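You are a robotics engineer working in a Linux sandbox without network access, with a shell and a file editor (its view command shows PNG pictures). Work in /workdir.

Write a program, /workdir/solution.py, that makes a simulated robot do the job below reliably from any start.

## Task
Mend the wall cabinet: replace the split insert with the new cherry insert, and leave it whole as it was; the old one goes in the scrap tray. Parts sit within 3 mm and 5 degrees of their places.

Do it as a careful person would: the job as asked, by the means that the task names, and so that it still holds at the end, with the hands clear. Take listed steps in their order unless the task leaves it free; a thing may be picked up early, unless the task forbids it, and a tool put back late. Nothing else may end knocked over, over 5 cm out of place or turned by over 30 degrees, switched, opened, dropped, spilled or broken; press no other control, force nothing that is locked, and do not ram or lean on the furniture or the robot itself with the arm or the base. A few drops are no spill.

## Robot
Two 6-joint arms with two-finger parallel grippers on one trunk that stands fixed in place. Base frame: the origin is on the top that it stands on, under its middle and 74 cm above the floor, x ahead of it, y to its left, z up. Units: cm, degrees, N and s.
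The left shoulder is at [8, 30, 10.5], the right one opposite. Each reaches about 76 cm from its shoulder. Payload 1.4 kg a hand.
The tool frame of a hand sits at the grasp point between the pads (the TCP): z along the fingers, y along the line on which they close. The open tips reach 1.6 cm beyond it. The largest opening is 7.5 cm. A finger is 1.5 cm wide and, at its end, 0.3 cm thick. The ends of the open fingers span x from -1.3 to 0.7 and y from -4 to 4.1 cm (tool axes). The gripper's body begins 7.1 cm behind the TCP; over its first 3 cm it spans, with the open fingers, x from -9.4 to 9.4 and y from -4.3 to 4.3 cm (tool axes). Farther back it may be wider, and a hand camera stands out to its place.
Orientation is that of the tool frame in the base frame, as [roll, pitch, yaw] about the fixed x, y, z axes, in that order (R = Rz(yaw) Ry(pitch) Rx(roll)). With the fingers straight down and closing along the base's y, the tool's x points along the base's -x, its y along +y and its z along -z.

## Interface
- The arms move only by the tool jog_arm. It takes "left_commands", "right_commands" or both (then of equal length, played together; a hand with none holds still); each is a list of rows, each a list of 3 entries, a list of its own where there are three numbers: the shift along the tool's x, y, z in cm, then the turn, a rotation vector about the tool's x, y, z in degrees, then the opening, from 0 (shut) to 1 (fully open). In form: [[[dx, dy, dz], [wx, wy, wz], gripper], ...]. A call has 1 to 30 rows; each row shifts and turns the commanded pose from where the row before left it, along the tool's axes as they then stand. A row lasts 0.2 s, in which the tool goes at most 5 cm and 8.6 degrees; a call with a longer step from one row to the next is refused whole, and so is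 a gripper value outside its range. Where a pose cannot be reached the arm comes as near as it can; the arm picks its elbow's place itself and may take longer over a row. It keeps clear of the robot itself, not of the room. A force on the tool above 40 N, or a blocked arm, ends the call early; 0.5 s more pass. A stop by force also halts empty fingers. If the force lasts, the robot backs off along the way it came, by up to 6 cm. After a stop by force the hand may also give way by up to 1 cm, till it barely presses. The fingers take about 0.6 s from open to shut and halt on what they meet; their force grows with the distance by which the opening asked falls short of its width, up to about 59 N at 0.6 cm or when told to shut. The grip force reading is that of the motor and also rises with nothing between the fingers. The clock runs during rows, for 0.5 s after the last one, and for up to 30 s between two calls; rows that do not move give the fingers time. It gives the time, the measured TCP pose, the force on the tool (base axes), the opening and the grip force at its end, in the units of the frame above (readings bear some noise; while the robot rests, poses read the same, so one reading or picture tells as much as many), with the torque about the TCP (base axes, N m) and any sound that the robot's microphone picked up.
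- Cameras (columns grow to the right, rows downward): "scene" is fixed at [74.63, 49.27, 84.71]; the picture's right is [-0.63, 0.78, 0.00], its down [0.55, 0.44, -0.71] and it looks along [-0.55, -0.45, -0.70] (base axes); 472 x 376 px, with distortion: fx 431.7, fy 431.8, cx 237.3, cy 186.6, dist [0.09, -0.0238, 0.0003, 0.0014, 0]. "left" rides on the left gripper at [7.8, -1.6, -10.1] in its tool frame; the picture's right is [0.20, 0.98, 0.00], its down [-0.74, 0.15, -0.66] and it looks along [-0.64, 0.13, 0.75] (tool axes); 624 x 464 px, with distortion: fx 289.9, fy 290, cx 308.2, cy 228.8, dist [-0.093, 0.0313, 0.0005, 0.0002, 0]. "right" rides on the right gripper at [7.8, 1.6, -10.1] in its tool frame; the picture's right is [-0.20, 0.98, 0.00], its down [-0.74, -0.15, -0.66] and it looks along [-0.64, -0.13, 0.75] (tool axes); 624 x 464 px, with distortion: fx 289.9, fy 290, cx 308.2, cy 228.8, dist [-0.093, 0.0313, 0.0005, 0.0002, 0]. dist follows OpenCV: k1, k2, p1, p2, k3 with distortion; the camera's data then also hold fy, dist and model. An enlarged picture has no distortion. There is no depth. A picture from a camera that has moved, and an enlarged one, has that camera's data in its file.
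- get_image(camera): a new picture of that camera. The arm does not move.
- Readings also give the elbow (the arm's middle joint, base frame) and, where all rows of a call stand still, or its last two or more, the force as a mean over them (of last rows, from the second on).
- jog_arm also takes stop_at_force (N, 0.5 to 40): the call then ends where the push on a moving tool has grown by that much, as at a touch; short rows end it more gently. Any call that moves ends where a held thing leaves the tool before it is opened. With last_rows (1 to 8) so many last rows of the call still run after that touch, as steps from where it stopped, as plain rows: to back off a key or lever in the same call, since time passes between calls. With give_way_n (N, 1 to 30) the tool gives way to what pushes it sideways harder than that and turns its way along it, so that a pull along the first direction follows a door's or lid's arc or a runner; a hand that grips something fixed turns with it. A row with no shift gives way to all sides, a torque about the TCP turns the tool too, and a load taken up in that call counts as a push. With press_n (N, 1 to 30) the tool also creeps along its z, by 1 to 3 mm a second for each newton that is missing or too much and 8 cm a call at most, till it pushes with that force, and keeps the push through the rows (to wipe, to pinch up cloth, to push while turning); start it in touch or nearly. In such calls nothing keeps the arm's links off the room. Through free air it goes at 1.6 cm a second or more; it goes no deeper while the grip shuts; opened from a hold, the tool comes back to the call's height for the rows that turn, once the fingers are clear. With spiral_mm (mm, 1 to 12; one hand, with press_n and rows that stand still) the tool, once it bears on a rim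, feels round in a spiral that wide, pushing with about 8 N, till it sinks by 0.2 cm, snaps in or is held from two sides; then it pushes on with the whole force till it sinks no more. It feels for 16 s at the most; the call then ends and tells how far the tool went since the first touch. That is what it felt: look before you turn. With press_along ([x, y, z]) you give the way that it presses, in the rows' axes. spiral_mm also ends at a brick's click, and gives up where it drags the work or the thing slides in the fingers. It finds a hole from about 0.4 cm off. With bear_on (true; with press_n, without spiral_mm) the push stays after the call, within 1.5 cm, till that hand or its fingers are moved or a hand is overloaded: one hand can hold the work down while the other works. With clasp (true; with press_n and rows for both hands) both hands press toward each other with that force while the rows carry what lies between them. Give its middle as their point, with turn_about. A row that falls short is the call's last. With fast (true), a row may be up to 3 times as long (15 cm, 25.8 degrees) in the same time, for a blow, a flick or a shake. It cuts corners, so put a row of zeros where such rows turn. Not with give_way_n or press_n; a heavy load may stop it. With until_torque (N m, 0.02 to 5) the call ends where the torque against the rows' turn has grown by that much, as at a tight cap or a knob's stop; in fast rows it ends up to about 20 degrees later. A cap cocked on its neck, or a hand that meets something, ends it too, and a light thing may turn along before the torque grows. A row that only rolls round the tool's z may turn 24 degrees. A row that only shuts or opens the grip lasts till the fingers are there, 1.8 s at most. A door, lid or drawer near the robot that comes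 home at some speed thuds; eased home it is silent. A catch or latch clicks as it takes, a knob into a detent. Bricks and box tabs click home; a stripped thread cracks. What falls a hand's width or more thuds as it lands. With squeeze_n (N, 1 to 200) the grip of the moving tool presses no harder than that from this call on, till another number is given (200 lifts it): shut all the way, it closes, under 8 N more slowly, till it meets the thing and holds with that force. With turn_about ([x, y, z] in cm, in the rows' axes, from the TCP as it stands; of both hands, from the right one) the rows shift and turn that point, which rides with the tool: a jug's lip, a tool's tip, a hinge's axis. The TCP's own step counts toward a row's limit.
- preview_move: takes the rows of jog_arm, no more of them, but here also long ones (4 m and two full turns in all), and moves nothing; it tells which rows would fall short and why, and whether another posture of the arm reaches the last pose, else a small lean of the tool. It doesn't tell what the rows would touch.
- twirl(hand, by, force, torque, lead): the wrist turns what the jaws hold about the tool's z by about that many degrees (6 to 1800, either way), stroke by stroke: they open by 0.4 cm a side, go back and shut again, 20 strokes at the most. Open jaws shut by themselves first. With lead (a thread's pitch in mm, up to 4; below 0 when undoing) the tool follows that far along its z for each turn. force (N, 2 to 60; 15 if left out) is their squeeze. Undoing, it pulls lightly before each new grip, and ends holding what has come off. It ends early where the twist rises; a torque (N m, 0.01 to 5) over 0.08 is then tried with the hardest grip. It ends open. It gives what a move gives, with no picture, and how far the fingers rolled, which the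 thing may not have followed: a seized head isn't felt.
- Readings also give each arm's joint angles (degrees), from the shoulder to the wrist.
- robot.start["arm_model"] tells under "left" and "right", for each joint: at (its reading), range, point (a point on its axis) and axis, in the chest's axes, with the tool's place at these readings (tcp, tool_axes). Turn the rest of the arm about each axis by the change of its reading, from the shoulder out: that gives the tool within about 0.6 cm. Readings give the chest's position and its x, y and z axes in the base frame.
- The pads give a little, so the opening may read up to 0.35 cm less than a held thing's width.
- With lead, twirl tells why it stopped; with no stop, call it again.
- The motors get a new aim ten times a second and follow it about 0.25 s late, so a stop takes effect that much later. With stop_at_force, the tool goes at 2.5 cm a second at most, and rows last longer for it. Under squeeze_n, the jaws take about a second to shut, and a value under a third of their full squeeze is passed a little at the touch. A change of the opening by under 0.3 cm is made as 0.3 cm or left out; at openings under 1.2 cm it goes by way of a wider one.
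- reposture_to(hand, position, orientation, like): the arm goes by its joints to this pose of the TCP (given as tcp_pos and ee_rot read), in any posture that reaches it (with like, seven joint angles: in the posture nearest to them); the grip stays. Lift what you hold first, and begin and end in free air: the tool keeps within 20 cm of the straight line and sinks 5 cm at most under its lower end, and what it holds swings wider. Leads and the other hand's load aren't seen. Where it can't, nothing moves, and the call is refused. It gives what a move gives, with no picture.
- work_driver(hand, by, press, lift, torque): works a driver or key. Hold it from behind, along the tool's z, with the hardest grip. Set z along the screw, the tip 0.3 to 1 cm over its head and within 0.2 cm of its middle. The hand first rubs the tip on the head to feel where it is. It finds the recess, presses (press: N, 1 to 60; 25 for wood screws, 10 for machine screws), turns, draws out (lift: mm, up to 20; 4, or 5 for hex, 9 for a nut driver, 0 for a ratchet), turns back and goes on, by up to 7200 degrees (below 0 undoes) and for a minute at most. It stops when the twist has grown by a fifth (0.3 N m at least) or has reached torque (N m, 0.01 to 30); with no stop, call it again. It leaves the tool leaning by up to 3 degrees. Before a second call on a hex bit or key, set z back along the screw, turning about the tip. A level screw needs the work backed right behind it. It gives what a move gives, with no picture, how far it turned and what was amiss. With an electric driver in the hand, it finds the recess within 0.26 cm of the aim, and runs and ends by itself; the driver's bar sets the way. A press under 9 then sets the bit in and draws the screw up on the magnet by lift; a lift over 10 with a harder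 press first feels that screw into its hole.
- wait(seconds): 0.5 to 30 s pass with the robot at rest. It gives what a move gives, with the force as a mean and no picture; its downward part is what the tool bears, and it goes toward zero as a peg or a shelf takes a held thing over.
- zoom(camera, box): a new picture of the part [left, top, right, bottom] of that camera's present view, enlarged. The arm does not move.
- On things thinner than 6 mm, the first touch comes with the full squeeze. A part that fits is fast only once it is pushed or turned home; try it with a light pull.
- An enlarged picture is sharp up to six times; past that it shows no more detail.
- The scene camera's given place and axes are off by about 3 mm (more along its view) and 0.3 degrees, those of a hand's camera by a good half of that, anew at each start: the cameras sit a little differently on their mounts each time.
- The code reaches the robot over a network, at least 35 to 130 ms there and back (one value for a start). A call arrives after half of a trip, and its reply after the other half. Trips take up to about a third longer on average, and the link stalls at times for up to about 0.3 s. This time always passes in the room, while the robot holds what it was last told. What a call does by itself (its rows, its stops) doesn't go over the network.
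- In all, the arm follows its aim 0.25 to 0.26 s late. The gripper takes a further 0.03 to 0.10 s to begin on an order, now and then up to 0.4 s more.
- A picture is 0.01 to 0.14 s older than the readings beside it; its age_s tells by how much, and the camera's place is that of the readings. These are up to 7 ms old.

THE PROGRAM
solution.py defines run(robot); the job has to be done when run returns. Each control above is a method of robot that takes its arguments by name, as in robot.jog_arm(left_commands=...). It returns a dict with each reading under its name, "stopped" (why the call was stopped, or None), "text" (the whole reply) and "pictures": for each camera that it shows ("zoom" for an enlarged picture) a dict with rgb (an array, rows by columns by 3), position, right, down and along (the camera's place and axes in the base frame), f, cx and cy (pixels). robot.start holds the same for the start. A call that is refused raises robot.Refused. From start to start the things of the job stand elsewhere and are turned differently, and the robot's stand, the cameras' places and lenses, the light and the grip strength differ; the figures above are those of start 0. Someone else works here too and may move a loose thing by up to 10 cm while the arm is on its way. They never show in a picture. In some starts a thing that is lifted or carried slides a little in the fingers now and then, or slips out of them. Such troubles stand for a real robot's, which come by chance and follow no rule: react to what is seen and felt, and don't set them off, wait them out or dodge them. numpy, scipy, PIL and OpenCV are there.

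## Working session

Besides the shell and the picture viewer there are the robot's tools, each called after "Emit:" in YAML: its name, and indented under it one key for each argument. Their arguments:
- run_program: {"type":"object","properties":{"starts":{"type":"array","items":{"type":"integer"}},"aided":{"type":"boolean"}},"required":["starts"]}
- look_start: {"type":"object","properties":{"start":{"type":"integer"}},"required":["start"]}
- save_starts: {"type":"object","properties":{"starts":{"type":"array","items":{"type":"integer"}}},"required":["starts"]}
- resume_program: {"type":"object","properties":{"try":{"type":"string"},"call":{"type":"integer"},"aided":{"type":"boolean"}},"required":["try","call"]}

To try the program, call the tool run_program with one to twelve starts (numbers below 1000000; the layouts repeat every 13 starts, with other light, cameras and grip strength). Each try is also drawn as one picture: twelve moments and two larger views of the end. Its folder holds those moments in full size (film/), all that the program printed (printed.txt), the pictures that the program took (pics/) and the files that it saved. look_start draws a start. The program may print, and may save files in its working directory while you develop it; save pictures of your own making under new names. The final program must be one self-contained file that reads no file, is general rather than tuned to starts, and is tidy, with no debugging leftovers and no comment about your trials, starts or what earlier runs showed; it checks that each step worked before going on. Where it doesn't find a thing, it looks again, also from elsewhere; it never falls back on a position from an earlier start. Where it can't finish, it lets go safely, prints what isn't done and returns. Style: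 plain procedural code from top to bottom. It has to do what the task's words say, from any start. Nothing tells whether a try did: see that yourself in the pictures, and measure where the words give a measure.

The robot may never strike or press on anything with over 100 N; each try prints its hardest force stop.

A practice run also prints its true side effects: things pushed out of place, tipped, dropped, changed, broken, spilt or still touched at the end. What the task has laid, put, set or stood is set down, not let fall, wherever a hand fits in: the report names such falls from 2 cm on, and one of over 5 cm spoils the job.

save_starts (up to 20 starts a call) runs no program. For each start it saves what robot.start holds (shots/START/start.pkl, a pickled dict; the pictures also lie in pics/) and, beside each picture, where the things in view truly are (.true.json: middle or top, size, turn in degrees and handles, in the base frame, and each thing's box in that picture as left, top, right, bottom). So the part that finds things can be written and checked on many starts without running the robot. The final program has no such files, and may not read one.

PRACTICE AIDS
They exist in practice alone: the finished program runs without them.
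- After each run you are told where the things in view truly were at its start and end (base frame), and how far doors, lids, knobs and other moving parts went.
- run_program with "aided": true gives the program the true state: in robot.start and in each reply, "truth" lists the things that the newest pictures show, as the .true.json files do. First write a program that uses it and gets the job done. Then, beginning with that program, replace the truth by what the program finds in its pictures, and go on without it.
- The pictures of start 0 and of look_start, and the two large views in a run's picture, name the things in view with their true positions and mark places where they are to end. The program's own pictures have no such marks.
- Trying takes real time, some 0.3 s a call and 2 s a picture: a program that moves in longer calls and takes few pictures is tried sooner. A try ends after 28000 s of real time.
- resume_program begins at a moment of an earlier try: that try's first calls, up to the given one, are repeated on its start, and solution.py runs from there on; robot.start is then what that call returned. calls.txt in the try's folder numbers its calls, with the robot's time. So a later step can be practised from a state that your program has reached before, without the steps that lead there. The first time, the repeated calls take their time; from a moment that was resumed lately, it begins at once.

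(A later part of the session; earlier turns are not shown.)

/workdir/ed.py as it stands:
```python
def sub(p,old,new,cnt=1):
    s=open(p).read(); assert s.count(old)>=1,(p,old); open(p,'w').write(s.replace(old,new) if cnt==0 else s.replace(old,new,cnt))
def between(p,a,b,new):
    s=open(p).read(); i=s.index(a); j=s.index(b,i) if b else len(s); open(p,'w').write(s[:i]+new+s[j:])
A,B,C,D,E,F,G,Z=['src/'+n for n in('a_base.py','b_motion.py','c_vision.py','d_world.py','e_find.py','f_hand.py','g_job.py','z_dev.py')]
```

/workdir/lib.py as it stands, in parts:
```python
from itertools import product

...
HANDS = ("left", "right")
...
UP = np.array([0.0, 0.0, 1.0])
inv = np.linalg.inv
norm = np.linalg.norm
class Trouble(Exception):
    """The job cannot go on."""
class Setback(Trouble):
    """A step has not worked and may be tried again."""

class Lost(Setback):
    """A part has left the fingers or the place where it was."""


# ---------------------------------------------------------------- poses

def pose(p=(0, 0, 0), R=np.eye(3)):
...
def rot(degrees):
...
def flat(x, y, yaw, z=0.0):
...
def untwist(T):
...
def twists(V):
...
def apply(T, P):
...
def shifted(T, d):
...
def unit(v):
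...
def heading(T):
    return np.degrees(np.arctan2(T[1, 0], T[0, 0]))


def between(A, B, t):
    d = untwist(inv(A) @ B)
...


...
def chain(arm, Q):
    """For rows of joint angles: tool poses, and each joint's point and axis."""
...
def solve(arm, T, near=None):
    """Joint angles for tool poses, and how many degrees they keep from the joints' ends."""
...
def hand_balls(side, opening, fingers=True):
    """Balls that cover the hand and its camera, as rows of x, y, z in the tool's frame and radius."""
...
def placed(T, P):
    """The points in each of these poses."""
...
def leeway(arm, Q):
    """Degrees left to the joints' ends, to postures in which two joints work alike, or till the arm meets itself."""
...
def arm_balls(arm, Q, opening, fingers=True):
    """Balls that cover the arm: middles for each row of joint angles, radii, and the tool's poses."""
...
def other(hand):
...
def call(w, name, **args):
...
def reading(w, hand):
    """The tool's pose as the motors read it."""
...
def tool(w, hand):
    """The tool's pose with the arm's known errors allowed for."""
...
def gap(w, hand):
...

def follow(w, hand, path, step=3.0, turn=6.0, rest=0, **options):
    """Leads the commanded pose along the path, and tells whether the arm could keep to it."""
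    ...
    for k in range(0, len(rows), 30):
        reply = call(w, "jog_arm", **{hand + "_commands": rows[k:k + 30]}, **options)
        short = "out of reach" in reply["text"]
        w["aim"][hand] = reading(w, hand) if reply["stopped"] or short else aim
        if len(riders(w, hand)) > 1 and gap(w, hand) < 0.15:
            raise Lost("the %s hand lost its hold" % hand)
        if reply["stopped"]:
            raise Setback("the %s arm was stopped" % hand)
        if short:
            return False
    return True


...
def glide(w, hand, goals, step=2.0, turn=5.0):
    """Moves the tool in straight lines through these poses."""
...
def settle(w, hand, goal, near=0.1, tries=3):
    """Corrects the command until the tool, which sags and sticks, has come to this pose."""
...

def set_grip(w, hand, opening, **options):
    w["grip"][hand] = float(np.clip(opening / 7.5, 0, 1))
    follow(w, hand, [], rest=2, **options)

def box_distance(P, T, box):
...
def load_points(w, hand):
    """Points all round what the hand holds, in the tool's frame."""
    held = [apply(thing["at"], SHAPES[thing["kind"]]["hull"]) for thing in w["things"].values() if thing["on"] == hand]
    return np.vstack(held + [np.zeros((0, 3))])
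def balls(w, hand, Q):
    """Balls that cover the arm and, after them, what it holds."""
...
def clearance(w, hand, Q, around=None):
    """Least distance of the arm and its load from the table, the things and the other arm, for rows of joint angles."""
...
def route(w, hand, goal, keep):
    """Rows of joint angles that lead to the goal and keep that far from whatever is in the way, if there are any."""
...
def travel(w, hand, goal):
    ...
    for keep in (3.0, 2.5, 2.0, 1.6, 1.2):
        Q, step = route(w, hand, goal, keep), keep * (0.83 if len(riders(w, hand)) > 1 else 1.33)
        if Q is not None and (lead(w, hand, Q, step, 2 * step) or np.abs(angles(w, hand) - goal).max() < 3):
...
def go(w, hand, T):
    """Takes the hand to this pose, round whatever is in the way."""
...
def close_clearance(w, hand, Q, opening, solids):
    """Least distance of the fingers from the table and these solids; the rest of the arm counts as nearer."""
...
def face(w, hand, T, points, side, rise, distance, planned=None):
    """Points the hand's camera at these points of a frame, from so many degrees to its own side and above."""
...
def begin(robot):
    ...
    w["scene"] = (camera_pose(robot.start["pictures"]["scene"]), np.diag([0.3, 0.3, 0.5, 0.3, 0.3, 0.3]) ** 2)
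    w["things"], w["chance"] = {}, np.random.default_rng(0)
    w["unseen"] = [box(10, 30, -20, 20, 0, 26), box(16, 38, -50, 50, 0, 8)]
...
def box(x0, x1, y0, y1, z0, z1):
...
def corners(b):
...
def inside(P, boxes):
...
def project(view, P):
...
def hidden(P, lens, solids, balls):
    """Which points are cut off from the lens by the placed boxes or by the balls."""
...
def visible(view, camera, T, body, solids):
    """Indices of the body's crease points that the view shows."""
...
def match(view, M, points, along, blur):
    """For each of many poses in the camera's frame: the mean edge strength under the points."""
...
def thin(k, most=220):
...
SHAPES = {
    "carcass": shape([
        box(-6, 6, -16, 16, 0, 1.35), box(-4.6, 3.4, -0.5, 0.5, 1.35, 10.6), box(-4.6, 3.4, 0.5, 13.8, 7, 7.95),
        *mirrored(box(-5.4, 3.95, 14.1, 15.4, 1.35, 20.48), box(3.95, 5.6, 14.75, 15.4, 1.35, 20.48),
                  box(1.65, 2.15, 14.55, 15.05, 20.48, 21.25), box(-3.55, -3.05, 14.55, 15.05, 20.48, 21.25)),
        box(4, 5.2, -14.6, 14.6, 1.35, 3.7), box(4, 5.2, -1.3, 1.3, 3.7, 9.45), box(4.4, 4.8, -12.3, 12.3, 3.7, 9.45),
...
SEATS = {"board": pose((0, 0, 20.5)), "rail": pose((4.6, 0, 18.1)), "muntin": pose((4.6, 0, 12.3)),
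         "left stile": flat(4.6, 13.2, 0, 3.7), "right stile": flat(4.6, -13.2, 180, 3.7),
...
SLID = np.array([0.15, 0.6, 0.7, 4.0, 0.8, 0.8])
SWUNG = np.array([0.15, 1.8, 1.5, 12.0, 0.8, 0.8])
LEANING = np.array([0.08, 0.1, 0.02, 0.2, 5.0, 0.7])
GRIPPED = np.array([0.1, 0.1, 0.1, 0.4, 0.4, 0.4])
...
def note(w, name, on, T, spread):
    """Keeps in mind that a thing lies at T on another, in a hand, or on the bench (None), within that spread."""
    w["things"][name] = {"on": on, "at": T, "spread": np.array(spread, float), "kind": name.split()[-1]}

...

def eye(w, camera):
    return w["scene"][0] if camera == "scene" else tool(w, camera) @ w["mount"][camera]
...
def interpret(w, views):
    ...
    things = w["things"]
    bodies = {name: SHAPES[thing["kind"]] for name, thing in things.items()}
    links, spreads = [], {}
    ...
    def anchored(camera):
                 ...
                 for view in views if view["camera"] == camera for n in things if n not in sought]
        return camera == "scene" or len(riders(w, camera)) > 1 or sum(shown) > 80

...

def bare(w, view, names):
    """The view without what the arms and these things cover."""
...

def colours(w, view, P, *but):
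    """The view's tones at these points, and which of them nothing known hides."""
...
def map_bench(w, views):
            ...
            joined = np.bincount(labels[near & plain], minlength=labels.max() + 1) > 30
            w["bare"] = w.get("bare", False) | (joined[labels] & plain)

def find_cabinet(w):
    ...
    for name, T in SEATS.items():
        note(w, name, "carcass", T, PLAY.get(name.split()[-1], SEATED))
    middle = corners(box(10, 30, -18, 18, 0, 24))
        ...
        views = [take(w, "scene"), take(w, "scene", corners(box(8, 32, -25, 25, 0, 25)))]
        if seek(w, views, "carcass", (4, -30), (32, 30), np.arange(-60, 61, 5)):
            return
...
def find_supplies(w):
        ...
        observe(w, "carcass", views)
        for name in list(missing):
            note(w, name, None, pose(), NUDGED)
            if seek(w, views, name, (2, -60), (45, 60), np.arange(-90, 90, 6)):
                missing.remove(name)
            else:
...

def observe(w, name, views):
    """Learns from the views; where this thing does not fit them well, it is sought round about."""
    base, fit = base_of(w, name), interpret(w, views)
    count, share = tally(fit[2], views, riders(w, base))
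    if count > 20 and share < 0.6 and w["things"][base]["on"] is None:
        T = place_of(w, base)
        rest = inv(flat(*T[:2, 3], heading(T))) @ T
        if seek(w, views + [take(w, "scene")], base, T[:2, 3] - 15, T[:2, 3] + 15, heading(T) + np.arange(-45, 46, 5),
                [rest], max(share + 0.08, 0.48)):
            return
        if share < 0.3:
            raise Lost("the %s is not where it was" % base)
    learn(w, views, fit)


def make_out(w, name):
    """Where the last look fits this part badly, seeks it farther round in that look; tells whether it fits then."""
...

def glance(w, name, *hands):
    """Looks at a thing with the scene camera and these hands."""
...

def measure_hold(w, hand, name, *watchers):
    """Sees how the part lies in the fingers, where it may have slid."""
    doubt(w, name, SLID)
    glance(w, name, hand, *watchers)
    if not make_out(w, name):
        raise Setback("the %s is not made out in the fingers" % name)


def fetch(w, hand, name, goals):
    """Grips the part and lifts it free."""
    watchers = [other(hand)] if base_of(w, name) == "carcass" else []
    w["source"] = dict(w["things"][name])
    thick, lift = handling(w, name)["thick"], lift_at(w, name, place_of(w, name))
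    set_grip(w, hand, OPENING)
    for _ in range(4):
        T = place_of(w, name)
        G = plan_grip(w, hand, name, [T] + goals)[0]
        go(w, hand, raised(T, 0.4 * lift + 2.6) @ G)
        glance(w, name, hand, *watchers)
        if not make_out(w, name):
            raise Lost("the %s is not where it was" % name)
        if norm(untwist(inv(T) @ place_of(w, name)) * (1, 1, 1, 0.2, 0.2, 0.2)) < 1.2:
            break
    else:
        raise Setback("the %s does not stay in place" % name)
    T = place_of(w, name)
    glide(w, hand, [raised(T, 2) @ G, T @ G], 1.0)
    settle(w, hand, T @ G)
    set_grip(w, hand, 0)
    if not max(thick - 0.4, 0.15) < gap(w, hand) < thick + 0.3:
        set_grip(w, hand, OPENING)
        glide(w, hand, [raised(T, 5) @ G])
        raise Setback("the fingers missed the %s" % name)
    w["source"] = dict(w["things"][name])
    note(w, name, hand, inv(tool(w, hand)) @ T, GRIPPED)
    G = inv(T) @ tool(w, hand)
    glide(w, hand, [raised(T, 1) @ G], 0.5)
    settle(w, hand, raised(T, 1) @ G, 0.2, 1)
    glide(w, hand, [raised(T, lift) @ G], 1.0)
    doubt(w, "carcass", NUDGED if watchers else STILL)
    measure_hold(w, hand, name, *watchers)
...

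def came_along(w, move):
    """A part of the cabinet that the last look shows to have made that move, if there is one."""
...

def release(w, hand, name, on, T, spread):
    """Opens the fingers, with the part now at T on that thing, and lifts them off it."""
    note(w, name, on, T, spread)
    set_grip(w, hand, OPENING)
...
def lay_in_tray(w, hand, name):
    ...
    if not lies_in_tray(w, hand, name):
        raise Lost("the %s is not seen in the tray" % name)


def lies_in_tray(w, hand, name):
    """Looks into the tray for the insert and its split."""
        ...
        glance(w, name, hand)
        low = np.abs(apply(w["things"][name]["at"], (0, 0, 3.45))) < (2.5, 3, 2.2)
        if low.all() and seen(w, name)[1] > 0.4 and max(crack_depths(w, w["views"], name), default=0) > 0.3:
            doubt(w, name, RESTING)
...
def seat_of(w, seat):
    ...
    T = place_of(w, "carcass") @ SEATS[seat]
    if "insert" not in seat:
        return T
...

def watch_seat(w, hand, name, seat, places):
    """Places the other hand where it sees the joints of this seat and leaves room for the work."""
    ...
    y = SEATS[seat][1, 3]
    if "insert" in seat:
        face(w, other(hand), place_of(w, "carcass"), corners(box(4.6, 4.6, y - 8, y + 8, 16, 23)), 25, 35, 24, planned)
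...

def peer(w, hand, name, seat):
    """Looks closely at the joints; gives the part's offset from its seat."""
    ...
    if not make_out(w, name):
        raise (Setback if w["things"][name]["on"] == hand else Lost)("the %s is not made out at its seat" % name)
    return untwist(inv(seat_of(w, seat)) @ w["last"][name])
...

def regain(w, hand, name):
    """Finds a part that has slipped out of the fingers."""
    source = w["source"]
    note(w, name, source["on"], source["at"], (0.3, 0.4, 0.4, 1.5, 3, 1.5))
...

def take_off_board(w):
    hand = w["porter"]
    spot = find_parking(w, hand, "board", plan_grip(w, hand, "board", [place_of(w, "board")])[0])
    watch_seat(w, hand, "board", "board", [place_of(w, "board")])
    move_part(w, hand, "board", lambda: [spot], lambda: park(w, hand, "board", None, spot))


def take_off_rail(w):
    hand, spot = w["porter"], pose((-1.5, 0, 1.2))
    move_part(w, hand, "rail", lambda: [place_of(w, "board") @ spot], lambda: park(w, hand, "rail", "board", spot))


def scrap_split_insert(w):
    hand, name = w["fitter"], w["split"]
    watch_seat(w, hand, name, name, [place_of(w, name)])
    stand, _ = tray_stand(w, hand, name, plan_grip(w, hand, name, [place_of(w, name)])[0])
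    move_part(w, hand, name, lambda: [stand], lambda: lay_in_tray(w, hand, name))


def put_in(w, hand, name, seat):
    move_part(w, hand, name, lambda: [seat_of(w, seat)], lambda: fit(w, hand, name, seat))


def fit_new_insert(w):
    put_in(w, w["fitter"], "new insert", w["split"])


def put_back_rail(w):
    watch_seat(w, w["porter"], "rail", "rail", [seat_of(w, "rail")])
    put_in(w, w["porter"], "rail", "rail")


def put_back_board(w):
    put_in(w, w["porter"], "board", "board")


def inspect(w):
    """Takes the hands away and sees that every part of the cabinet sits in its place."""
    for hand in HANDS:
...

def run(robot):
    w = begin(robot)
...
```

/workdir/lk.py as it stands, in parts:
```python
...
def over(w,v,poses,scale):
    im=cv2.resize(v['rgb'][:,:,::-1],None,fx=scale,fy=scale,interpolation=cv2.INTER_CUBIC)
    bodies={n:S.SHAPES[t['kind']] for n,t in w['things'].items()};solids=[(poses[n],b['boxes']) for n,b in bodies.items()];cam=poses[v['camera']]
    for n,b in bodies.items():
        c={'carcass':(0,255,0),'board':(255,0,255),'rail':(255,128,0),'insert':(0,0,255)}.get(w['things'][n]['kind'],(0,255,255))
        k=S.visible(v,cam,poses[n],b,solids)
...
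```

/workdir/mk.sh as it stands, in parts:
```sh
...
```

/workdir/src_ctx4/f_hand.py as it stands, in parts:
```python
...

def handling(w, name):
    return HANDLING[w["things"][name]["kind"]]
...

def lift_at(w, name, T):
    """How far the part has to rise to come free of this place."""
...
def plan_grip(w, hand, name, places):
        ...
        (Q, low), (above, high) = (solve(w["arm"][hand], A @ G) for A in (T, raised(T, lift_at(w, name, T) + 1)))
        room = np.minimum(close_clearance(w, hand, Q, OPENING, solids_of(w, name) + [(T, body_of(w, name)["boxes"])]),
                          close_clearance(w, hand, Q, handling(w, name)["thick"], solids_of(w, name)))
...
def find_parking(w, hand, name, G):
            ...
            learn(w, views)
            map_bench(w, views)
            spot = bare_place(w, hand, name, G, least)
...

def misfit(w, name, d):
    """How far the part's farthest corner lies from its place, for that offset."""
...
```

View /workdir/v/m.png

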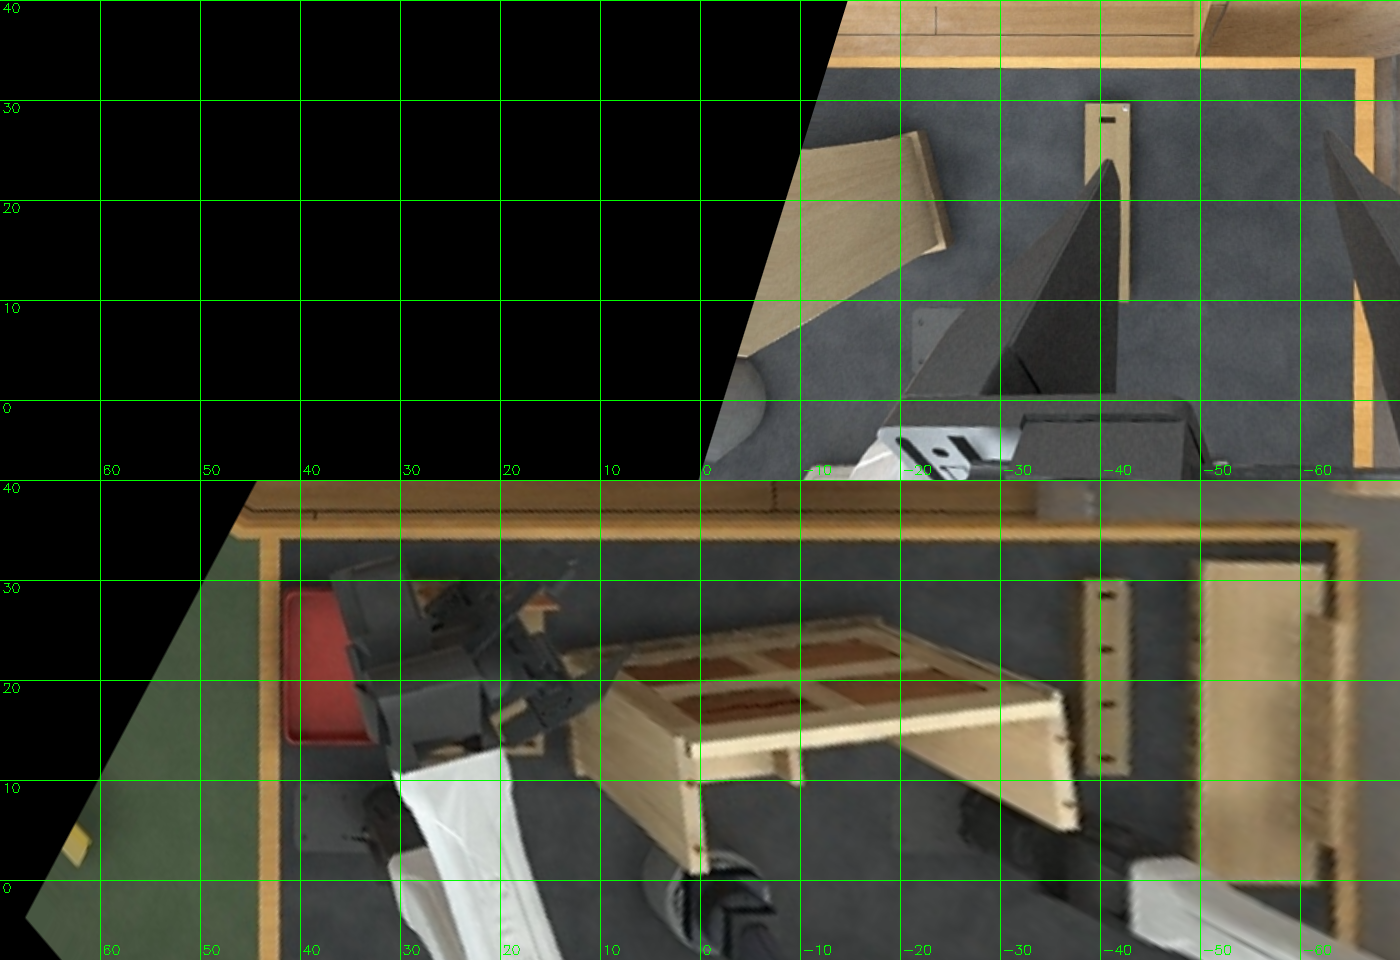

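```bash
cd /workdir && git mv 2>/dev/null; mv src/g_job.py src/h_job.py && sed -i "s/'g_job.py'/'h_job.py'/" ed.py && echo "R='src/g_rescue.py'" >> ed.py && python3 - <<'E'
from ed import *
import re
# kinds come from the names
for p in (B,D,E,F,G,Z,'lk.py'):
    s=open(p).read()
    s=s.replace('body_of(w, ','body_of(').replace('handling(w, name)','handling(name)').replace('misfit(w, ','misfit(').replace('lift_at(w, ','lift_at(')
    open(p,'w').write(s)
sub(D,'''"spread": np.array(spread, float), "kind": name.split()[-1]}''','''"spread": np.array(spread, float)}''')
sub(D,'''def body_of(name):
    return SHAPES[w["things"][name]["kind"]]''','''def kind(name):
    return name.split()[-1]


def body_of(name):
    return SHAPES[kind(name)]''')
sub(D,'bodies = {name: SHAPES[thing["kind"]] for name, thing in things.items()}','bodies = {name: body_of(name) for name in things}')
sub(B,'''held = [apply(thing["at"], SHAPES[thing["kind"]]["hull"]) for thing in w["things"].values() if thing["on"] == hand]''',
 '''held = [apply(w["things"][name]["at"], body_of(name)["hull"]) for name in riders(w, hand)[1:2]]''')
sub(E,'PLAY.get(name.split()[-1], SEATED)','PLAY.get(kind(name), SEATED)')
sub('lk.py',"S.SHAPES[t['kind']]","S.body_of(n)"); sub('lk.py',"w['things'][n]['kind']","S.kind(n)")

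sub(A,'''class Lost(Setback):
    """A part has left the fingers or the place where it was."""''','''class Lost(Setback):
    """The named thing has left the fingers or the place where it was."""

    def __str__(self):
        return "the %s is not where it was" % self.args[0]''')
sub(A,'np.arctan2(T[1, 0], T[0, 0])','np.arctan2(-T[0, 1], T[1, 1])')
sub(A,'def between(A, B, t):','''def upright(T):
    return T[2, 2] > 0.71


def raised(T, height):
    """The pose shifted upward along the steepest of its own axes."""
    axis = T[:3, np.abs(T[2, :3]).argmax()]
    return shifted(T, height * np.sign(axis[2]) * axis)


def drawn_back(T, distance):
    return T @ pose((0, 0, -distance))


def between(A, B, t):''')
sub(A,'from itertools import product','from contextlib import suppress\nfrom itertools import product')

between(B,'        if len(riders(w, hand)) > 1 and gap','        if short:','''        if reply["stopped"]:
            call(w, "wait", seconds=1)
        check_holds(w)
        if reply["stopped"]:
            raise Setback("the %s arm was stopped" % hand)
''')
sub(B,'def follow(w,','''def check_holds(w):
    """Notices fingers that have shut on nothing; what they held is then supposed to lie below them."""
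    for hand in HANDS:
        if holds(w, hand) and gap(w, hand) < 0.15:
            T = place_of(w, name := holds(w, hand))
            note(w, name, None, flat(*T[:2, 3], heading(T)), GRIPPED)
            raise Lost(name)


def follow(w,''')
sub(B,'0.83 if len(riders(w, hand)) > 1 else','0.83 if holds(w, hand) else')
sub(B,'''    held = [apply(w["things"][name]["at"], body_of(name)["hull"]) for name in riders(w, hand)[1:2]]
    return np.vstack(held + [np.zeros((0, 3))])''','''    name = holds(w, hand)
    return apply(w["things"][name]["at"], body_of(name)["hull"]) if name else np.zeros((0, 3))''')
sub(B,'def set_grip(w, hand, opening, **options):','''def sink(w, hand, depth):
    """Lowers the hand by at most that much, until something bears it."""
    for _ in range(int(depth / 0.4)):
        height = reading(w, hand)[2, 3]
        follow(w, hand, [shifted(w["aim"][hand], -0.4 * UP)], 0.2, rest=1)
        if height - reading(w, hand)[2, 3] < 0.15:
            break


def set_grip(w, hand, opening):''')
sub(B,'follow(w, hand, [], rest=2, **options)','follow(w, hand, [], rest=2)')
sub(B,'rest=0, **options):','rest=0):'); sub(B,'rows[k:k + 30]}, **options)','rows[k:k + 30]})')
sub(B,'w["things"], w["chance"] = {}, np.random.default_rng(0)','w["things"], w["chance"], w["post"], w["bare"] = {}, np.random.default_rng(0), None, False')
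sub(E,'w["bare"] = w.get("bare", False) | (joined[labels] & plain)','w["bare"] = w["bare"] | (joined[labels] & plain)')
sub(D,'def eye(w, camera):','''def holds(w, hand):
    return next(iter(riders(w, hand)[1:]), None)


def eye(w, camera):''')
sub(D,'or len(riders(w, camera)) > 1 or','or holds(w, camera) or')
sub(D,'LEANING = ','SHAKEN = np.array([0.4, 0.4, 0.4, 2.0, 2.0, 2.0])\nFALLEN = np.array([0.5, 0.5, 0.5, 4.0, 4.0, 4.0])\nLEANING = ')

between(E,'def bare(w, view, names):','def colours(','''def bare(w, view, names, whole):
    """The view without what the arms cover, and without these things or else their edges only."""
    free, camera = view["free"].astype(np.uint8), eye(w, view["camera"])
    middles, radii = view["balls"][0], 0.85 * view["balls"][1]
    solids = [(place_of(w, name), body_of(name)["boxes"]) for name in names]
    for name in names:
        T, body = place_of(w, name), body_of(name)
        if whole:
            uv = project(view, apply(inv(camera) @ T, body["hull"]))
            cv2.fillConvexPoly(free, cv2.convexHull(uv.clip(-9000, 9000).astype(np.int32)), 0)
        else:
            k = visible(view, camera, T, body, solids)
            middles, radii = np.r_[middles, apply(T, body["points"][k])], np.r_[radii, np.full(len(k), 0.3)]
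    P = apply(inv(camera), middles)
    for uv, depth, r in zip(project(view, P), P[:, 2], radii):
        if depth > r + 1:
            cv2.circle(free, tuple(int(v) for v in uv.round()), round(view["f"] * r / depth), 0, -1)
    return {"f": view["f"], "c": view["c"], "tone": view["tone"], "free": free > 0}, camera


def sweep(w, views, name, middle, reach, turns, rests=(np.eye(4),)):
    """The likeliest poses of a thing, with what rides on it, in that part of the bench, at those turns and rests."""
    group = riders(w, name)
    parts = [(inv(place_of(w, name)) @ place_of(w, n) if n != name else pose(), body_of(n)) for n in group]
    P, D, out = (np.vstack([(body[key] @ T[:3, :3].T + (key == "points") * T[:3, 3])[body["convex"]] for T, body in parts])
                 for key in ("points", "along", "out"))
    k = thin(np.arange(len(P)), 700)
    P, D, out = P[k], D[k], out[k]
    views = [bare(w, view, [n for n in w["things"] if n not in group], len(rests) == 1) for view in views]
    solids, shown = [(T, body["boxes"]) for T, body in parts], {}

    def best_near(x, y, turn, rest, shifts, swings, blur, most, count):
        V = np.array([(x + u, y + v, 0, 0, 0, turn + a) for u in shifts for v in shifts for a in swings])
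        T, scores = twists(V) @ rests[rest], 0
        for view, camera in views:
            lens = apply(inv(flat(x, y, turn) @ rests[rest]), camera[:3, 3])
            key = tuple(np.round(3 * unit(lens)))
            if key not in shown:
                shown[key] = np.flatnonzero(~hidden(P + 0.02 * out, lens, solids, None))
            pixels = min((1, 2, 4, 8), key=lambda b: abs(np.log(b * norm(lens) / (blur * view["f"]))))
            k = shown[key][:most]
            scores = scores + match(view, inv(camera) @ T, P[k], D[k], pixels)
        return [(scores[k], *V[k, [0, 1, 5]], rest) for k in np.argsort(-scores)[:count]]

    tiles = [c + 15 * (np.arange(n) - (n - 1) / 2) for c, n in zip(middle, np.ceil(np.divide(reach, 7.5)))]
    found = [row for way in product(*tiles, turns, range(len(rests)))
             for row in best_near(*way, np.linspace(-6.75, 6.75, 10), [0], 1.0, 90, 3)]
    for step, count, most in ((0.5, 60 + 20 * len(rests), 150), (0.25, 15, 400), (0.12, 6, 400)):
        steps = step * np.arange(-2, 3)
        finer = [best_near(*row[1:], steps, 3 * steps, step, most, 1)[0] for row in sorted(found, reverse=True)[:count]]
        found = []
        for row in sorted(finer, reverse=True):
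            if all(norm(np.subtract(row, better)[1:] / (1, 1, 4, 0.5)) > 1.2 for better in found):
                found.append(row)
    return [flat(x, y, turn) @ rests[rest] for score, x, y, turn, rest in found[:3] if score > found[0][0] - 0.06]


def seek(w, views, name, guesses, spread=SIGHTED, least=0.48):
    """Tries these poses for a thing, notes the one that fits the views best, and tells whether it was found."""
    before, trials = dict(w["things"]), []
    for T in guesses:
        note(w, name, None, T, spread)
        fit = interpret(w, views)
        count, share = tally(fit[2], views, riders(w, name))
        trials.append((share * min(count / 40, 1), fit))
    share, fit = max(trials, key=lambda trial: trial[0])
    w["things"] = before
    if share > least:
        note(w, name, None, fit[0][name], np.minimum(spread, GRIPPED))
        learn(w, views, fit)
    return share > least


''')
sub(E,'''seek(w, views, "carcass", (4, -30), (32, 30), np.arange(-60, 61, 5)):''','''seek(w, views, "carcass", sweep(w, views, "carcass", (19, 0), (15, 30), range(-60, 61, 5))):''')
between(E,'        for name in list(missing):','        map_bench(w, views)','''        for name in list(missing):
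            if seek(w, views, name, sweep(w, views, name, (24, 0), (22, 60), range(-90, 90, 6))):
                missing.remove(name)
''')
between(E,'def observe(w, name, views):','def make_out(','''def observe(w, name, views):
    """Learns from the views; where this thing does not fit them well, it is sought round about."""
    base, fit = base_of(w, name), interpret(w, views)
    count, share = tally(fit[2], views, riders(w, base))
    T = place_of(w, base)
    if count > 20 and share < 0.6 and w["things"][base]["on"] is None and upright(T):
        wider, rest = views + [take(w, "scene")], inv(flat(*T[:2, 3], heading(T))) @ T
        guesses = sweep(w, wider, base, T[:2, 3], (15, 15), heading(T) + np.arange(-45, 46, 5), [rest])
        if seek(w, wider, base, guesses, least=max(share + 0.08, 0.48)):
            return
        if share < 0.3:
            raise Lost(base)
    learn(w, views, fit)


''')
E
grep -n "def plan_grip" -B14 src/f_hand.py | head -30
```

```text
19-
20-def handling(name):
21-    return HANDLING[w["things"][name]["kind"]]
22-
23-
24-def raised(T, height):
25-    return T @ pose((0, 0, height))
26-
27-
28-def lift_at(name, T):
29-    """How far the part has to rise to come free of this place."""
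30-    return handling(name)["lift"] if T[2, 3] > 8 else 3.5
31-
32-
33:def plan_grip(w, hand, name, places):
```

```bash
cd /workdir && python3 - <<'E'
from ed import *
between(F,'def handling(name):','def glance(','''def handling(name, T=np.eye(4)):
    """How to handle a part that rests at T; one that has toppled is pinched from above, by the sides that it offers."""
    way = dict(HANDLING[kind(name)], frame=pose(), tilts=range(0, 55, 3))
    if not upright(T):
        bounds = body_of(name)["bounds"]
        R = max(rot([(0, 90, 0), (0, 180, 0), (0, 270, 0)]), key=lambda R: T[2, :3] @ R[:, 2])
        thick, _, height = np.abs(R.T @ (bounds[1] - bounds[0]))
        way.update(frame=pose(bounds.mean(0), R), tilts=range(0, 22, 3), thick=thick)
        way.update(pinch=(0, (-2, -1, 0, 1, 2), (2.1 - height / 2,)))
    return dict(way, lift=way["lift"] if T[2, 3] > 8 else 3.5, opening=np.clip(way["thick"] + 2.3, OPENING, 7.5))


def plan_grip(w, hand, name, places):
    """The tool's pose on the part that suits all these places best, and the arm's postures there.

    The fingers close across the part, lean along it, and pinch nothing else.
    """
    way, solids = handling(name, places[0]), solids_of(w, name)
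    x, shifts, heights = way["pinch"]
    choices = np.array(list(product(shifts, heights, way["tilts"], (-90, 90))))
    G = way["frame"] @ [pose((x, y, z), rot((0, 0, turn)) @ rot((0, 180 - tilt, 0))) for y, z, tilt, turn in choices]
    cost, postures = 0.3 * np.abs(choices[:, 0]) + 0.02 * np.abs(choices[:, 2] - 35), []
    for T in places:
        (Q, low), (above, high) = (solve(w["arm"][hand], A @ G) for A in (T, raised(T, handling(name, T)["lift"] + 1)))
        room = np.minimum(close_clearance(w, hand, Q, way["opening"], solids + [(T, body_of(name)["boxes"])]),
                          close_clearance(w, hand, Q, way["thick"], solids))
        margin = np.minimum(low, high)
        cost += np.clip(14 - margin, 0, 30) / 6 + 4 * np.maximum(0, 0.6 - room)
        cost += (10 if postures else 100) * ((margin < 0) | (room < 0))
        postures += [Q, above]
    if cost.min() > 100:
        raise Setback("the %s hand finds no grip on the %s" % (hand, name))
    return G[cost.argmin()], np.array(postures)[:, cost.argmin()]


''')
between(F,'def measure_hold(','def came_along(','''def measure_hold(w, hand, name, *watchers):
    """Sees how the part lies in the fingers, where it may have slid."""
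    doubt(w, name, SLID if gap(w, hand) < 2 else SHAKEN)
    glance(w, name, hand, *watchers)
    if not make_out(w, name):
        raise Setback("the %s is not made out in the fingers" % name)


def pinch(w, hand, name, T, thick):
    """Shuts the fingers on the part, which lies at T; where they miss it, they open and draw back."""
    opening = 7.5 * w["grip"][hand]
    set_grip(w, hand, 0)
    if not max(thick - 0.4, 0.15) < gap(w, hand) < thick + 0.3:
        set_grip(w, hand, opening)
        glide(w, hand, [drawn_back(tool(w, hand), 5)])
        raise Setback("the fingers missed the %s" % name)
    note(w, name, hand, inv(tool(w, hand)) @ T, GRIPPED)


def fetch(w, hand, name, goals):
    """Grips the part so that it can be brought to these goals, and lifts it free."""
    watchers = [other(hand)] if base_of(w, name) == "carcass" else []
    for _ in range(4):
        T = w["source"] = place_of(w, name)
        way, G = handling(name, T), plan_grip(w, hand, name, [T] + goals if upright(T) else [T])[0]
        set_grip(w, hand, way["opening"])
        go(w, hand, raised(T, 0.4 * way["lift"] + 2.6) @ G)
        glance(w, name, hand, *watchers)
        if not make_out(w, name):
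            raise Lost(name)
        mind_groove(w, name)
        if norm(untwist(inv(T) @ place_of(w, name)) * (1, 1, 1, 0.2, 0.2, 0.2)) < 1.2:
            break
    else:
        raise Setback("the %s does not stay in place" % name)
    T = place_of(w, name)
    glide(w, hand, [raised(T, 2) @ G, T @ G], 1.0)
    settle(w, hand, T @ G)
    sink(w, hand, 0 if upright(T) else 1.3)
    pinch(w, hand, name, T, way["thick"])
    G = inv(T) @ tool(w, hand)
    glide(w, hand, [raised(T, 1) @ G], 0.5)
    settle(w, hand, raised(T, 1) @ G, 0.2, 1)
    glide(w, hand, [raised(T, way["lift"]) @ G], 1.0)
    doubt(w, "carcass", NUDGED if watchers else STILL)
    measure_hold(w, hand, name, *watchers)
    doubt(w, "carcass", STILL)
    stuck = watchers and came_along(w, w["last"][name] @ inv(T))
    if stuck:
        touch_down(w, hand, name, T)
        release(w, hand, name, "carcass", inv(place_of(w, "carcass")) @ T, GRIPPED)
        raise Setback("the %s came up with the %s" % (stuck, name))


''')
between(F,'    for _ in range(4):\n        height = reading','\n\ndef release(','    sink(w, hand, 1.7)\n')
sub(F,'    w["source"] = dict(w["things"][name])\n','',0)
sub(F,'raise Lost("the %s is not seen in the tray" % name)','raise Lost(name)')
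sub(F,'''raise (Setback if w["things"][name]["on"] == hand else Lost)("the %s is not made out at its seat" % name)''','''raise Setback("the %s is not made out at its seat" % name) if holds(w, hand) else Lost(name)''')
sub(F,'''        low = np.abs(apply(w["things"][name]["at"], (0, 0, 3.45))) < (2.5, 3, 2.2)
        if low.all() and seen''','''        if in_tray(w, name) and seen''')
sub(F,'def lies_in_tray(','''def in_tray(w, name):
    P = apply(inv(place_of(w, "tray")) @ place_of(w, name), body_of(name)["bounds"].mean(0))
    return (np.abs(P) < (2.5, 3, 2.2)).all()


def lies_in_tray(''')
between(F,'def watch_seat(','def peer(','''def watch_seat(w, hand, name, seat, swing=0):
    """Posts the other hand, unless it is there already, where it sees this seat's joints and leaves room for the work."""
    watcher, C, y = other(hand), place_of(w, "carcass"), SEATS[seat][1, 3]
    if w["post"] is not None and not swing:
        if w["post"][0] == (watcher, y) and norm(untwist(inv(C @ w["post"][1]) @ tool(w, watcher))) < 5:
            return
    planned = plan_grip(w, hand, name, [seat_of(w, seat)])[1]
    if kind(seat) == "insert":
        face(w, watcher, C, corners(box(4.6, 4.6, y - 8, y + 8, 16, 23)), 25 + swing, 35, 24, planned)
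    else:
        face(w, watcher, C, corners(box(-6, 6, -16, 16, 10, 23)), 45 + swing, 15, 32, planned)
    w["post"] = (watcher, y), inv(C) @ tool(w, watcher)


''')
sub(F,'if "insert" not in seat:','if kind(seat) != "insert":'); sub(F,'if "insert" in seat:','if kind(seat) == "insert":')
sub(F,'''    if misfit(name, peer(w, hand, name, seat)) > 0.25:
        raise Setback("the %s does not sit right" % name)
    note(w, name, "carcass", SEATS[seat], SEATED)
''','''    if misfit(name, peer(w, hand, name, seat)) > 0.25:
        raise Setback("the %s does not sit right" % name)
''')
between(F,'\n\ndef regain(',None,'')
sub(E,'def make_out(','''def turn_over(w, name):
    w["things"][name]["at"] = w["things"][name]["at"] @ pose(body_of(name)["bounds"][1] * UP, rot((0, 180, 0)))


def groove_depths(w, name):
    """For each view that shows the rail's upper edge: how much darker its middle is than its two sides."""
    P = np.mgrid[-0.45:0.46:0.05, -13:13:0.25, 3.03:4].reshape(3, -1).T
    depths = []
    for view in w["views"]:
        tones, shown = colours(w, view, apply(w["last"][name], P))
        sight = apply(inv(w["last"][name]) @ w["last"][view["camera"]], np.zeros(3)) - P.mean(0)
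        shown = shown.reshape(19, -1).all(0)
        if shown.sum() > 15 and view["f"] * sight[2] / (sight @ sight) > 6:
            across = np.median(tones.mean(1).reshape(19, -1)[:, shown], axis=1)
            depths.append(min(across[:7].max(), across[-7:].max()) - across[4:-4].min())
    return depths


def mind_groove(w, name):
    """The rail's groove belongs below: where the last look shows it on top, the rail is the other way up."""
    if name == "rail" and max(groove_depths(w, name), default=0) > 0.25:
        turn_over(w, name)
        w["last"][name] = place_of(w, name)


def make_out(''')
open(R,'w').write('''

# ---------------------------------------------------------------- mishaps

def rests_of(name, heights):
    """The poses, about the vertical through the origin, in which a thing can come to rest at these heights."""
    half, _, height = body_of(name)["bounds"][1]
    standing, lying = pose(), pose((-height / 2, 0, half), rot((0, 90, 0)))
    ways = {"board": [standing], "rail": [standing, lying], "insert": [lying]}.get(kind(name), [])
    return [shifted(T, z * UP) for T in ways for z in heights] or [standing]


def regain(w, name, likely):
    """Looks from several sides for a thing that has slipped away or been moved; it may be at one of the likely poses."""
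    for hand in HANDS:
        if w["grip"][hand] == 0 and not holds(w, hand):
            set_grip(w, hand, OPENING)
            glide(w, hand, [shifted(tool(w, hand), 3 * UP)])
    T, C = place_of(w, name), place_of(w, "carcass")
    hand, spot = "left" if T[1, 3] > 0 else "right", flat(*T[:2, 3], 0)
    top = 20.5 if box_distance(spot[:3, 3], C, SHAPES["carcass"]["bounds"]) < 4 else 0
    likely = [A for A in likely if norm((A - T)[:2, 3]) < 6]
    for side, rise, reach in ((0, 55, 15), (70, 45, 15), (-40, 45, 30), (140, 60, 30)):
        face(w, hand, spot, corners(box(-12, 12, -15, 15, 0, top)), side + w["chance"].uniform(-15, 15), rise, 20 + reach)
        views = [take(w, camera) for camera in HANDS]
        views.append(take(w, "scene", apply(spot, corners(box(-reach, reach, -reach, reach, 0, top + 4)))))
        turns = heading(T) + np.arange(-90, 90, 5)
        guesses = sweep(w, views, name, T[:2, 3], (reach, reach), turns, rests_of(name, {0, 1.3, top}))
        if seek(w, views, name, likely + guesses, FALLEN if kind(name) in HANDLING else SIGHTED, 0.52):
            break
    else:
        raise Trouble("the %s was not found again" % name)
    if kind(name) == "insert" and place_of(w, name)[2, 2] < 0:
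        turn_over(w, name)
    if place_of(w, name)[2, 3] > 8:
        note(w, name, "carcass", inv(place_of(w, "carcass")) @ place_of(w, name), GRIPPED)


def end_grips(name, end):
    """Grips across a part's faces at one of its ends, from beyond that end."""
    _, length, height = body_of(name)["bounds"][1]
    return [pose((0, end * (length - 1.6), height / 2), rot((-end * swing, 0, 0)) @ rot((0, 0, turn)) @ rot((0, 180, 0)))
            for swing in (75, 100, 125) for turn in (-90, 90)]


def apart(A, a, B, b):
    """For rows of two sets of balls: the least distance between the sets."""
    return (norm(A[:, :, None] - B[:, None], axis=3) - a[:, None] - b).min((1, 2))


def meeting(w, name, grips):
    """Where the holder had best offer the part, low over the bench, and the grip that the other hand takes there."""
    giver, held, rng = w["things"][name]["on"], w["things"][name]["at"], w["chance"]
    taker, arm = other(giver), w["arm"][giver]
    alone = obstacles(w), (np.full((1, 1, 3), np.inf), 0)
    Q, k = rng.uniform(*arm["range"].T, (50000, 6)), rng.integers(len(grips), size=50000)
    for spread in (12, 7, 3, 0):
        T = chain(arm, Q)[0]
        n = np.flatnonzero(inside((T @ held)[:, :3, 3], box(10, 31, -36, 36, 6, 42)[None]))
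        n = n[leeway(arm, Q[n]) > 3][:2500]
        Q, k, M = Q[n], k[n], T[n] @ held
        stops = [solve(arm, drawn_back(T[n], 7), Q)] + [solve(w["arm"][taker], drawn_back(M @ grips[k], d)) for d in (0, 12)]
        margin = np.min([leeway(arm, Q)] + [margin for _, margin in stops], axis=0)
        n = np.argsort(-margin)[:300]
        Q, k, M, (back, near, far) = Q[n], k[n], M[n], (posture[n] for posture, _ in stops)
        room = np.min([clearance(w, giver, Q, alone), clearance(w, giver, back, alone), clearance(w, taker, near, alone),
                       clearance(w, taker, far)], axis=0)
        for posture in (near, far):
            N, s, _ = arm_balls(w["arm"][taker], posture, OPENING)
            room = np.minimum(room, apart(*balls(w, giver, Q), N[:, s > 3], s[s > 3]))
            room = np.minimum(room, apart(N, s, *(part[..., s > 3, :] if part.ndim > 1 else part[s > 3] for part in arm_balls(arm, Q, 3)[:2])))
        ease = np.minimum(margin[n] / 4, room)
        best = np.argsort(M[:, 2, 3] / 20 - np.minimum(ease, 3.5))[:40]
        found, rows = (ease[best[0]], M[best[0]], grips[k[best[0]]]), np.r_[best, np.repeat(best, 40)]
        Q, k = Q[rows] + spread * rng.normal(size=(len(rows), 6)) * (np.arange(len(rows)) >= 40)[:, None], k[rows]
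    if found[0] < 0.8:
        raise Setback("the hands find no place to meet")
    return found[1:]


def hand_over(w, name, choices):
    """Passes the part to the other hand, which takes a grip from the first choice that keeps clear of the holder."""
    giver, held = w["things"][name]["on"], w["things"][name]["at"]
    taker = other(giver)
    A, B = hand_balls(w["arm"][giver]["side"], gap(w, giver)), hand_balls(w["arm"][taker]["side"], OPENING)
    choices = [grips[apart(A[None, :, :3], A[:, 3], placed(held @ grips, B[:, :3]), B[:, 3]) > 0.8] for grips in map(np.array, choices)]
    grips = next((grips for grips in choices if len(grips)), None)
    if grips is None:
        raise Setback("the %s hand finds no grip on the %s" % (taker, name))
    M, G = meeting(w, name, grips)
    set_grip(w, taker, OPENING)
    go(w, taker, drawn_back(M @ G, 12))
    go(w, giver, carrying(w, name, M))
    for distance in (4.5, 0):
        doubt(w, name, SHAKEN)
        glance(w, name, *HANDS)
        before = place_of(w, name)
        if not make_out(w, name):
            raise Setback("the %s is not made out in the fingers" % name)
        mind_groove(w, name)
        if before[:3, 2] @ place_of(w, name)[:3, 2] < 0:
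            return
        T = eye(w, taker) @ inv(w["last"][taker]) @ w["last"][name]
        glide(w, taker, [drawn_back(T @ G, distance)], 1.0)
        settle(w, taker, drawn_back(T @ G, distance))
    pinch(w, taker, name, T, handling(name)["thick"])
    set_grip(w, giver, gap(w, giver) + 2.5)
    glide(w, giver, [drawn_back(tool(w, giver), 7)], 1.0)
    measure_hold(w, taker, name, giver)


def take_hold(w, hand, name, goal):
    """Gets the part into this hand with the grip that the work needs; a toppled one goes by way of the other hand."""
    if w["things"][name]["on"] not in HANDS:
        try:
            plan_grip(w, hand, name, [place_of(w, name)])
        except Setback:
            if name == "board":
                raise
            fetch(w, other(hand), name, [])
        else:
            fetch(w, hand, name, [goal])
    while not (holds(w, hand) and w["things"][name]["at"][2, 2] < -0.4):
        work = plan_grip(w, hand, name, [goal])[0]
        far = np.copysign(1, work[1, 2])
        if holds(w, hand):
            hand_over(w, name, [end_grips(name, far), end_grips(name, -far)])
        else:
            hand_over(w, name, [[work], end_grips(name, -far), end_grips(name, far)])


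def move_part(w, hand, name, seat, goal, finish, arrived):
    """Fetches a part from its seat or for it, finishes with it as told, and starts again where a step has not worked."""
    lost = None
    for attempt in range(9):
        try:
            if lost:
                regain(w, lost, [w["source"], seat_of(w, seat)] if lost == name else [])
                lost = None
                if arrived():
                    return
            if upright(place_of(w, name)):
                watch_seat(w, hand, name, seat, w["chance"].uniform(-20, 20) if attempt % 3 == 2 else 0)
            take_hold(w, hand, name, goal())
            return finish()
        except Setback as setback:
            print("Trying again: %s." % setback)
            lost = setback.args[0] if isinstance(setback, Lost) else lost
    raise Trouble("the %s could not be brought to its place" % name)


def let_go(w, hand):
    """Sets down what the hand still holds, on bare bench if there is a way, and lifts the hand clear."""
    name = holds(w, hand)
    if name:
        with suppress(Trouble):
            spot = bare_place(w, hand, name, inv(w["things"][name]["at"]), 0)
            if spot is not None:
                go(w, hand, shifted(carrying(w, name, spot), 2 * UP))
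        with suppress(Trouble):
            sink(w, hand, 45)
        note(w, name, None, place_of(w, name), GRIPPED)
    with suppress(Trouble):
        set_grip(w, hand, gap(w, hand) + 2.5)
        glide(w, hand, [shifted(tool(w, hand), 5 * UP)])
''')
between(G,'def take_off_board(w):','def inspect(','''def take_off_board(w):
    hand = w["porter"]
    spot = find_parking(w, hand, "board", plan_grip(w, hand, "board", [place_of(w, "board")])[0])
    move_part(w, hand, "board", "board", lambda: spot, lambda: park(w, hand, "board", None, spot), lambda: False)


def take_off_rail(w):
    hand, spot = w["porter"], pose((-1.5, 0, 1.2))
    move_part(w, hand, "rail", "rail", lambda: place_of(w, "board") @ spot, lambda: park(w, hand, "rail", "board", spot),
              lambda: base_of(w, "rail") == "rail" and not holds(w, hand))


def scrap_split_insert(w):
    hand, name = w["fitter"], w["split"]
    G = plan_grip(w, hand, name, [seat_of(w, name)])[0]
    move_part(w, hand, name, name, lambda: tray_stand(w, hand, name, G)[0], lambda: lay_in_tray(w, hand, name),
              lambda: in_tray(w, name))


def put_in(w, hand, name, seat):
    move_part(w, hand, name, seat, lambda: seat_of(w, seat), lambda: fit(w, hand, name, seat),
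              lambda: not holds(w, hand) and misfit(name, untwist(inv(seat_of(w, seat)) @ place_of(w, name))) < 0.25)
    note(w, name, "carcass", SEATS[seat], SEATED)


def fit_new_insert(w):
    put_in(w, w["fitter"], "new insert", w["split"])


def put_back_rail(w):
    put_in(w, w["porter"], "rail", "rail")


def put_back_board(w):
    put_in(w, w["porter"], "board", "board")


''')
sub(F,'''    way = handling(name)
    G = carrying(w, name, raised(seat_of''','''    way = HANDLING[kind(name)]
    watch_seat(w, hand, name, seat)
    G = carrying(w, name, raised(seat_of''')
sub(R,'handling(name)["thick"]','HANDLING[kind(name)]["thick"]')
sub(F,'def handling(name, T=np.eye(4)):','def handling(name, T):')
between(G,'def run(robot):',None,'''def perform(w, step):
    """Does a step of the job, up to three times where it meets with a setback."""
    for _ in range(2):
        try:
            return step(w)
        except Setback as setback:
            print("Trying again: %s." % setback)
    return step(w)


def run(robot):
    w = begin(robot)
    for number, (_, step) in enumerate(STEPS):
        try:
            perform(w, step)
        except Trouble as trouble:
            for hand in HANDS:
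                let_go(w, hand)
            print("Stopped: %s. Not done: %s." % (trouble, "; ".join(title for title, _ in STEPS[number:])))
            return
    print("The cabinet is mended.")
''')
sub(B,'w["post"], w["bare"] = {}, np.random.default_rng(0), None, False','w["post"], w["bare"] = {}, np.random.default_rng(0), None, False\n    w["source"] = pose()')
E
./mk.sh && python3 -m pyflakes lib.py 2>&1 | head; cat > t_meet.py <<'E'
import sys,time,numpy as np,lib as S
from t_world import world
np.set_printoptions(precision=2,suppress=True,linewidth=200)
def put(w,hand,T,gap):
    Q,m=S.solve(w['arm'][hand],T);q=np.zeros(7);q[S.JOINTS]=Q[0]
    w['now']=dict(w['now']);w['now'][hand+'_joint angles']=q;w['now'][hand+'_tcp_pos']=T[:3,3];w['now'][hand+'_finger_gap']=gap
    w['now'][hand+'_ee_rot']=S.Rotation.from_matrix(T[:3,:3]).as_euler('xyz',degrees=True)
def fake(w,name,choices):
    giver,held=w['things'][name]['on'],w['things'][name]['at'];taker=S.other(giver)
    A,B=S.hand_balls(w['arm'][giver]['side'],S.gap(w,giver)),S.hand_balls(w['arm'][taker]['side'],3.5)
    d=[S.apart(A[None,:,:3],A[:,3],S.placed(held@g,B[:,:3]),B[:,3]) for g in map(np.array,choices)]
    grips=next(np.array(g)[x>.8] for g,x in zip(choices,d) if (x>.8).any());t=time.time()
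    M,G=S.meeting(w,name,grips)
    put(w,taker,S.drawn_back(M@G,12),3.5)
    Q=S.solve(w['arm'][giver],M@S.inv(held))[0][0];r=S.route(w,giver,Q,3.0)
    print('  ',giver,'apart',[x.max().round(1) for x in d],'M',S.untwist(M),'G',G[:3,3],G[:3,2],'route',r is not None,'%.0fs'%(time.time()-t))
    put(w,taker,M@G,S.HANDLING[S.kind(name)]['thick']);put(w,giver,S.drawn_back(M@S.inv(held),7),3.5);S.note(w,name,taker,S.inv(G),S.GRIPPED)
S.hand_over=fake
def fetch(w,hand,name,goals):
    T=S.place_of(w,name);G,Q=S.plan_grip(w,hand,name,[T]);print('  pick',hand,G[:3,3],G[:3,2],S.leeway(w['arm'][hand],Q))
    put(w,hand,S.raised(T,3.5)@G,S.handling(name,T)['thick']);S.note(w,name,hand,S.inv(G),S.GRIPPED)
S.fetch=fetch
for n in map(int,sys.argv[1:]):
  for name,hand,seat,at in (('rail','right','rail',(18,-52,-80)),('new insert','left','left insert',(30,8,20))):
    w=world(n);del w['things']['board'],w['things']['left insert'];w['unseen']=[]
    if name!='rail': del w['things']['rail']; at=(S.place_of(w,'rack')[0,3]+1,S.place_of(w,'rack')[1,3],70)
    S.note(w,name,None,S.flat(*at)@S.rests_of(name,[0 if name=='rail' else 1.5])[-1],S.GRIPPED);print(n,name)
    try: S.take_hold(w,hand,name,S.seat_of(w,seat))
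    except S.Trouble as e: print('  FAIL',e)
E
python3 t_meet.py 0 8 9
```

```text
python3.13: No module named pyflakes
0 rail
  pick right [-1.5  0.   1.5] [0.93 0.36 0.  ] [25.55 30.26]
   right apart [np.float64(8.1), np.float64(4.3)] M [ 30.94 -10.1   19.81  22.48  78.16  23.58] G [ 0.  13.   1.5] [ 0.   -0.98  0.17] route True 2s
  FAIL the hands find no place to meet
0 new insert
  pick left [-1.9  -2.    3.45] [ 1. -0.  0.] [12.06 14.13]
   left apart [np.float64(1.4), np.float64(4.8)] M [ 30.14   7.49  16.61 -33.44  76.98 -42.32] G [ 0.   -4.15  3.45] [0.   0.98 0.17] route True 1s
   right apart [np.float64(1.3), np.float64(5.4), np.float64(-2.5)] M [ 28.24  -2.16  25.76 -28.79  -6.61  -2.68] G [0. 0. 5.] [ 0.   -0.59 -0.81] route True 1s
8 rail
  pick right [-1.5  0.   1.5] [0.93 0.36 0.  ] [25.48 30.33]
   right apart [np.float64(8.1), np.float64(4.3)] M [ 28.53 -10.16  12.35  34.43 101.58  17.58] G [ 0.  13.   1.5] [ 0.   -0.98  0.17] route True 1s
   left apart [np.float64(7.3), np.float64(23.0), np.float64(-2.5)] M [29.39 -2.26 19.88 32.7  -5.41  4.  ] G [0.   2.5  1.85] [ 0.    0.54 -0.84] route True 1s
8 new insert
  pick left [-1.9   0.    3.45] [ 1. -0.  0.] [14.54 15.83]
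   left apart [np.float64(2.0), np.float64(3.2)] M [ 29.05   0.62  25.07 -31.12  59.85 -36.69] G [ 0.   -4.15  3.45] [0.   0.98 0.17] route True 2s
  FAIL the hands find no place to meet
9 rail
  pick right [-1.5  0.   1.5] [0.93 0.36 0.  ] [25.54 30.31]
   right apart [np.float64(8.1), np.float64(4.3)] M [27.8  -5.25 23.06 22.63 76.98 38.46] G [ 0.  13.   1.5] [ 0.   -0.82  0.57] route True 2s
  FAIL the hands find no place to meet
9 new insert
  pick left [-1.9   0.    3.45] [ 1. -0.  0.] [14.57 15.86]
   left apart [np.float64(2.0), np.float64(3.2)] M [ 27.34   7.32  14.99 -43.19  85.54 -33.14] G [ 0.   -4.15  3.45] [0.   0.98 0.17] route True 1s
   right apart [np.float64(1.3), np.float64(5.4), np.float64(-2.5)] M [ 27.52  -3.91  25.13 -30.65  -4.69  -2.42] G [0. 0. 5.] [ 0.   -0.59 -0.81] route True 1s
```

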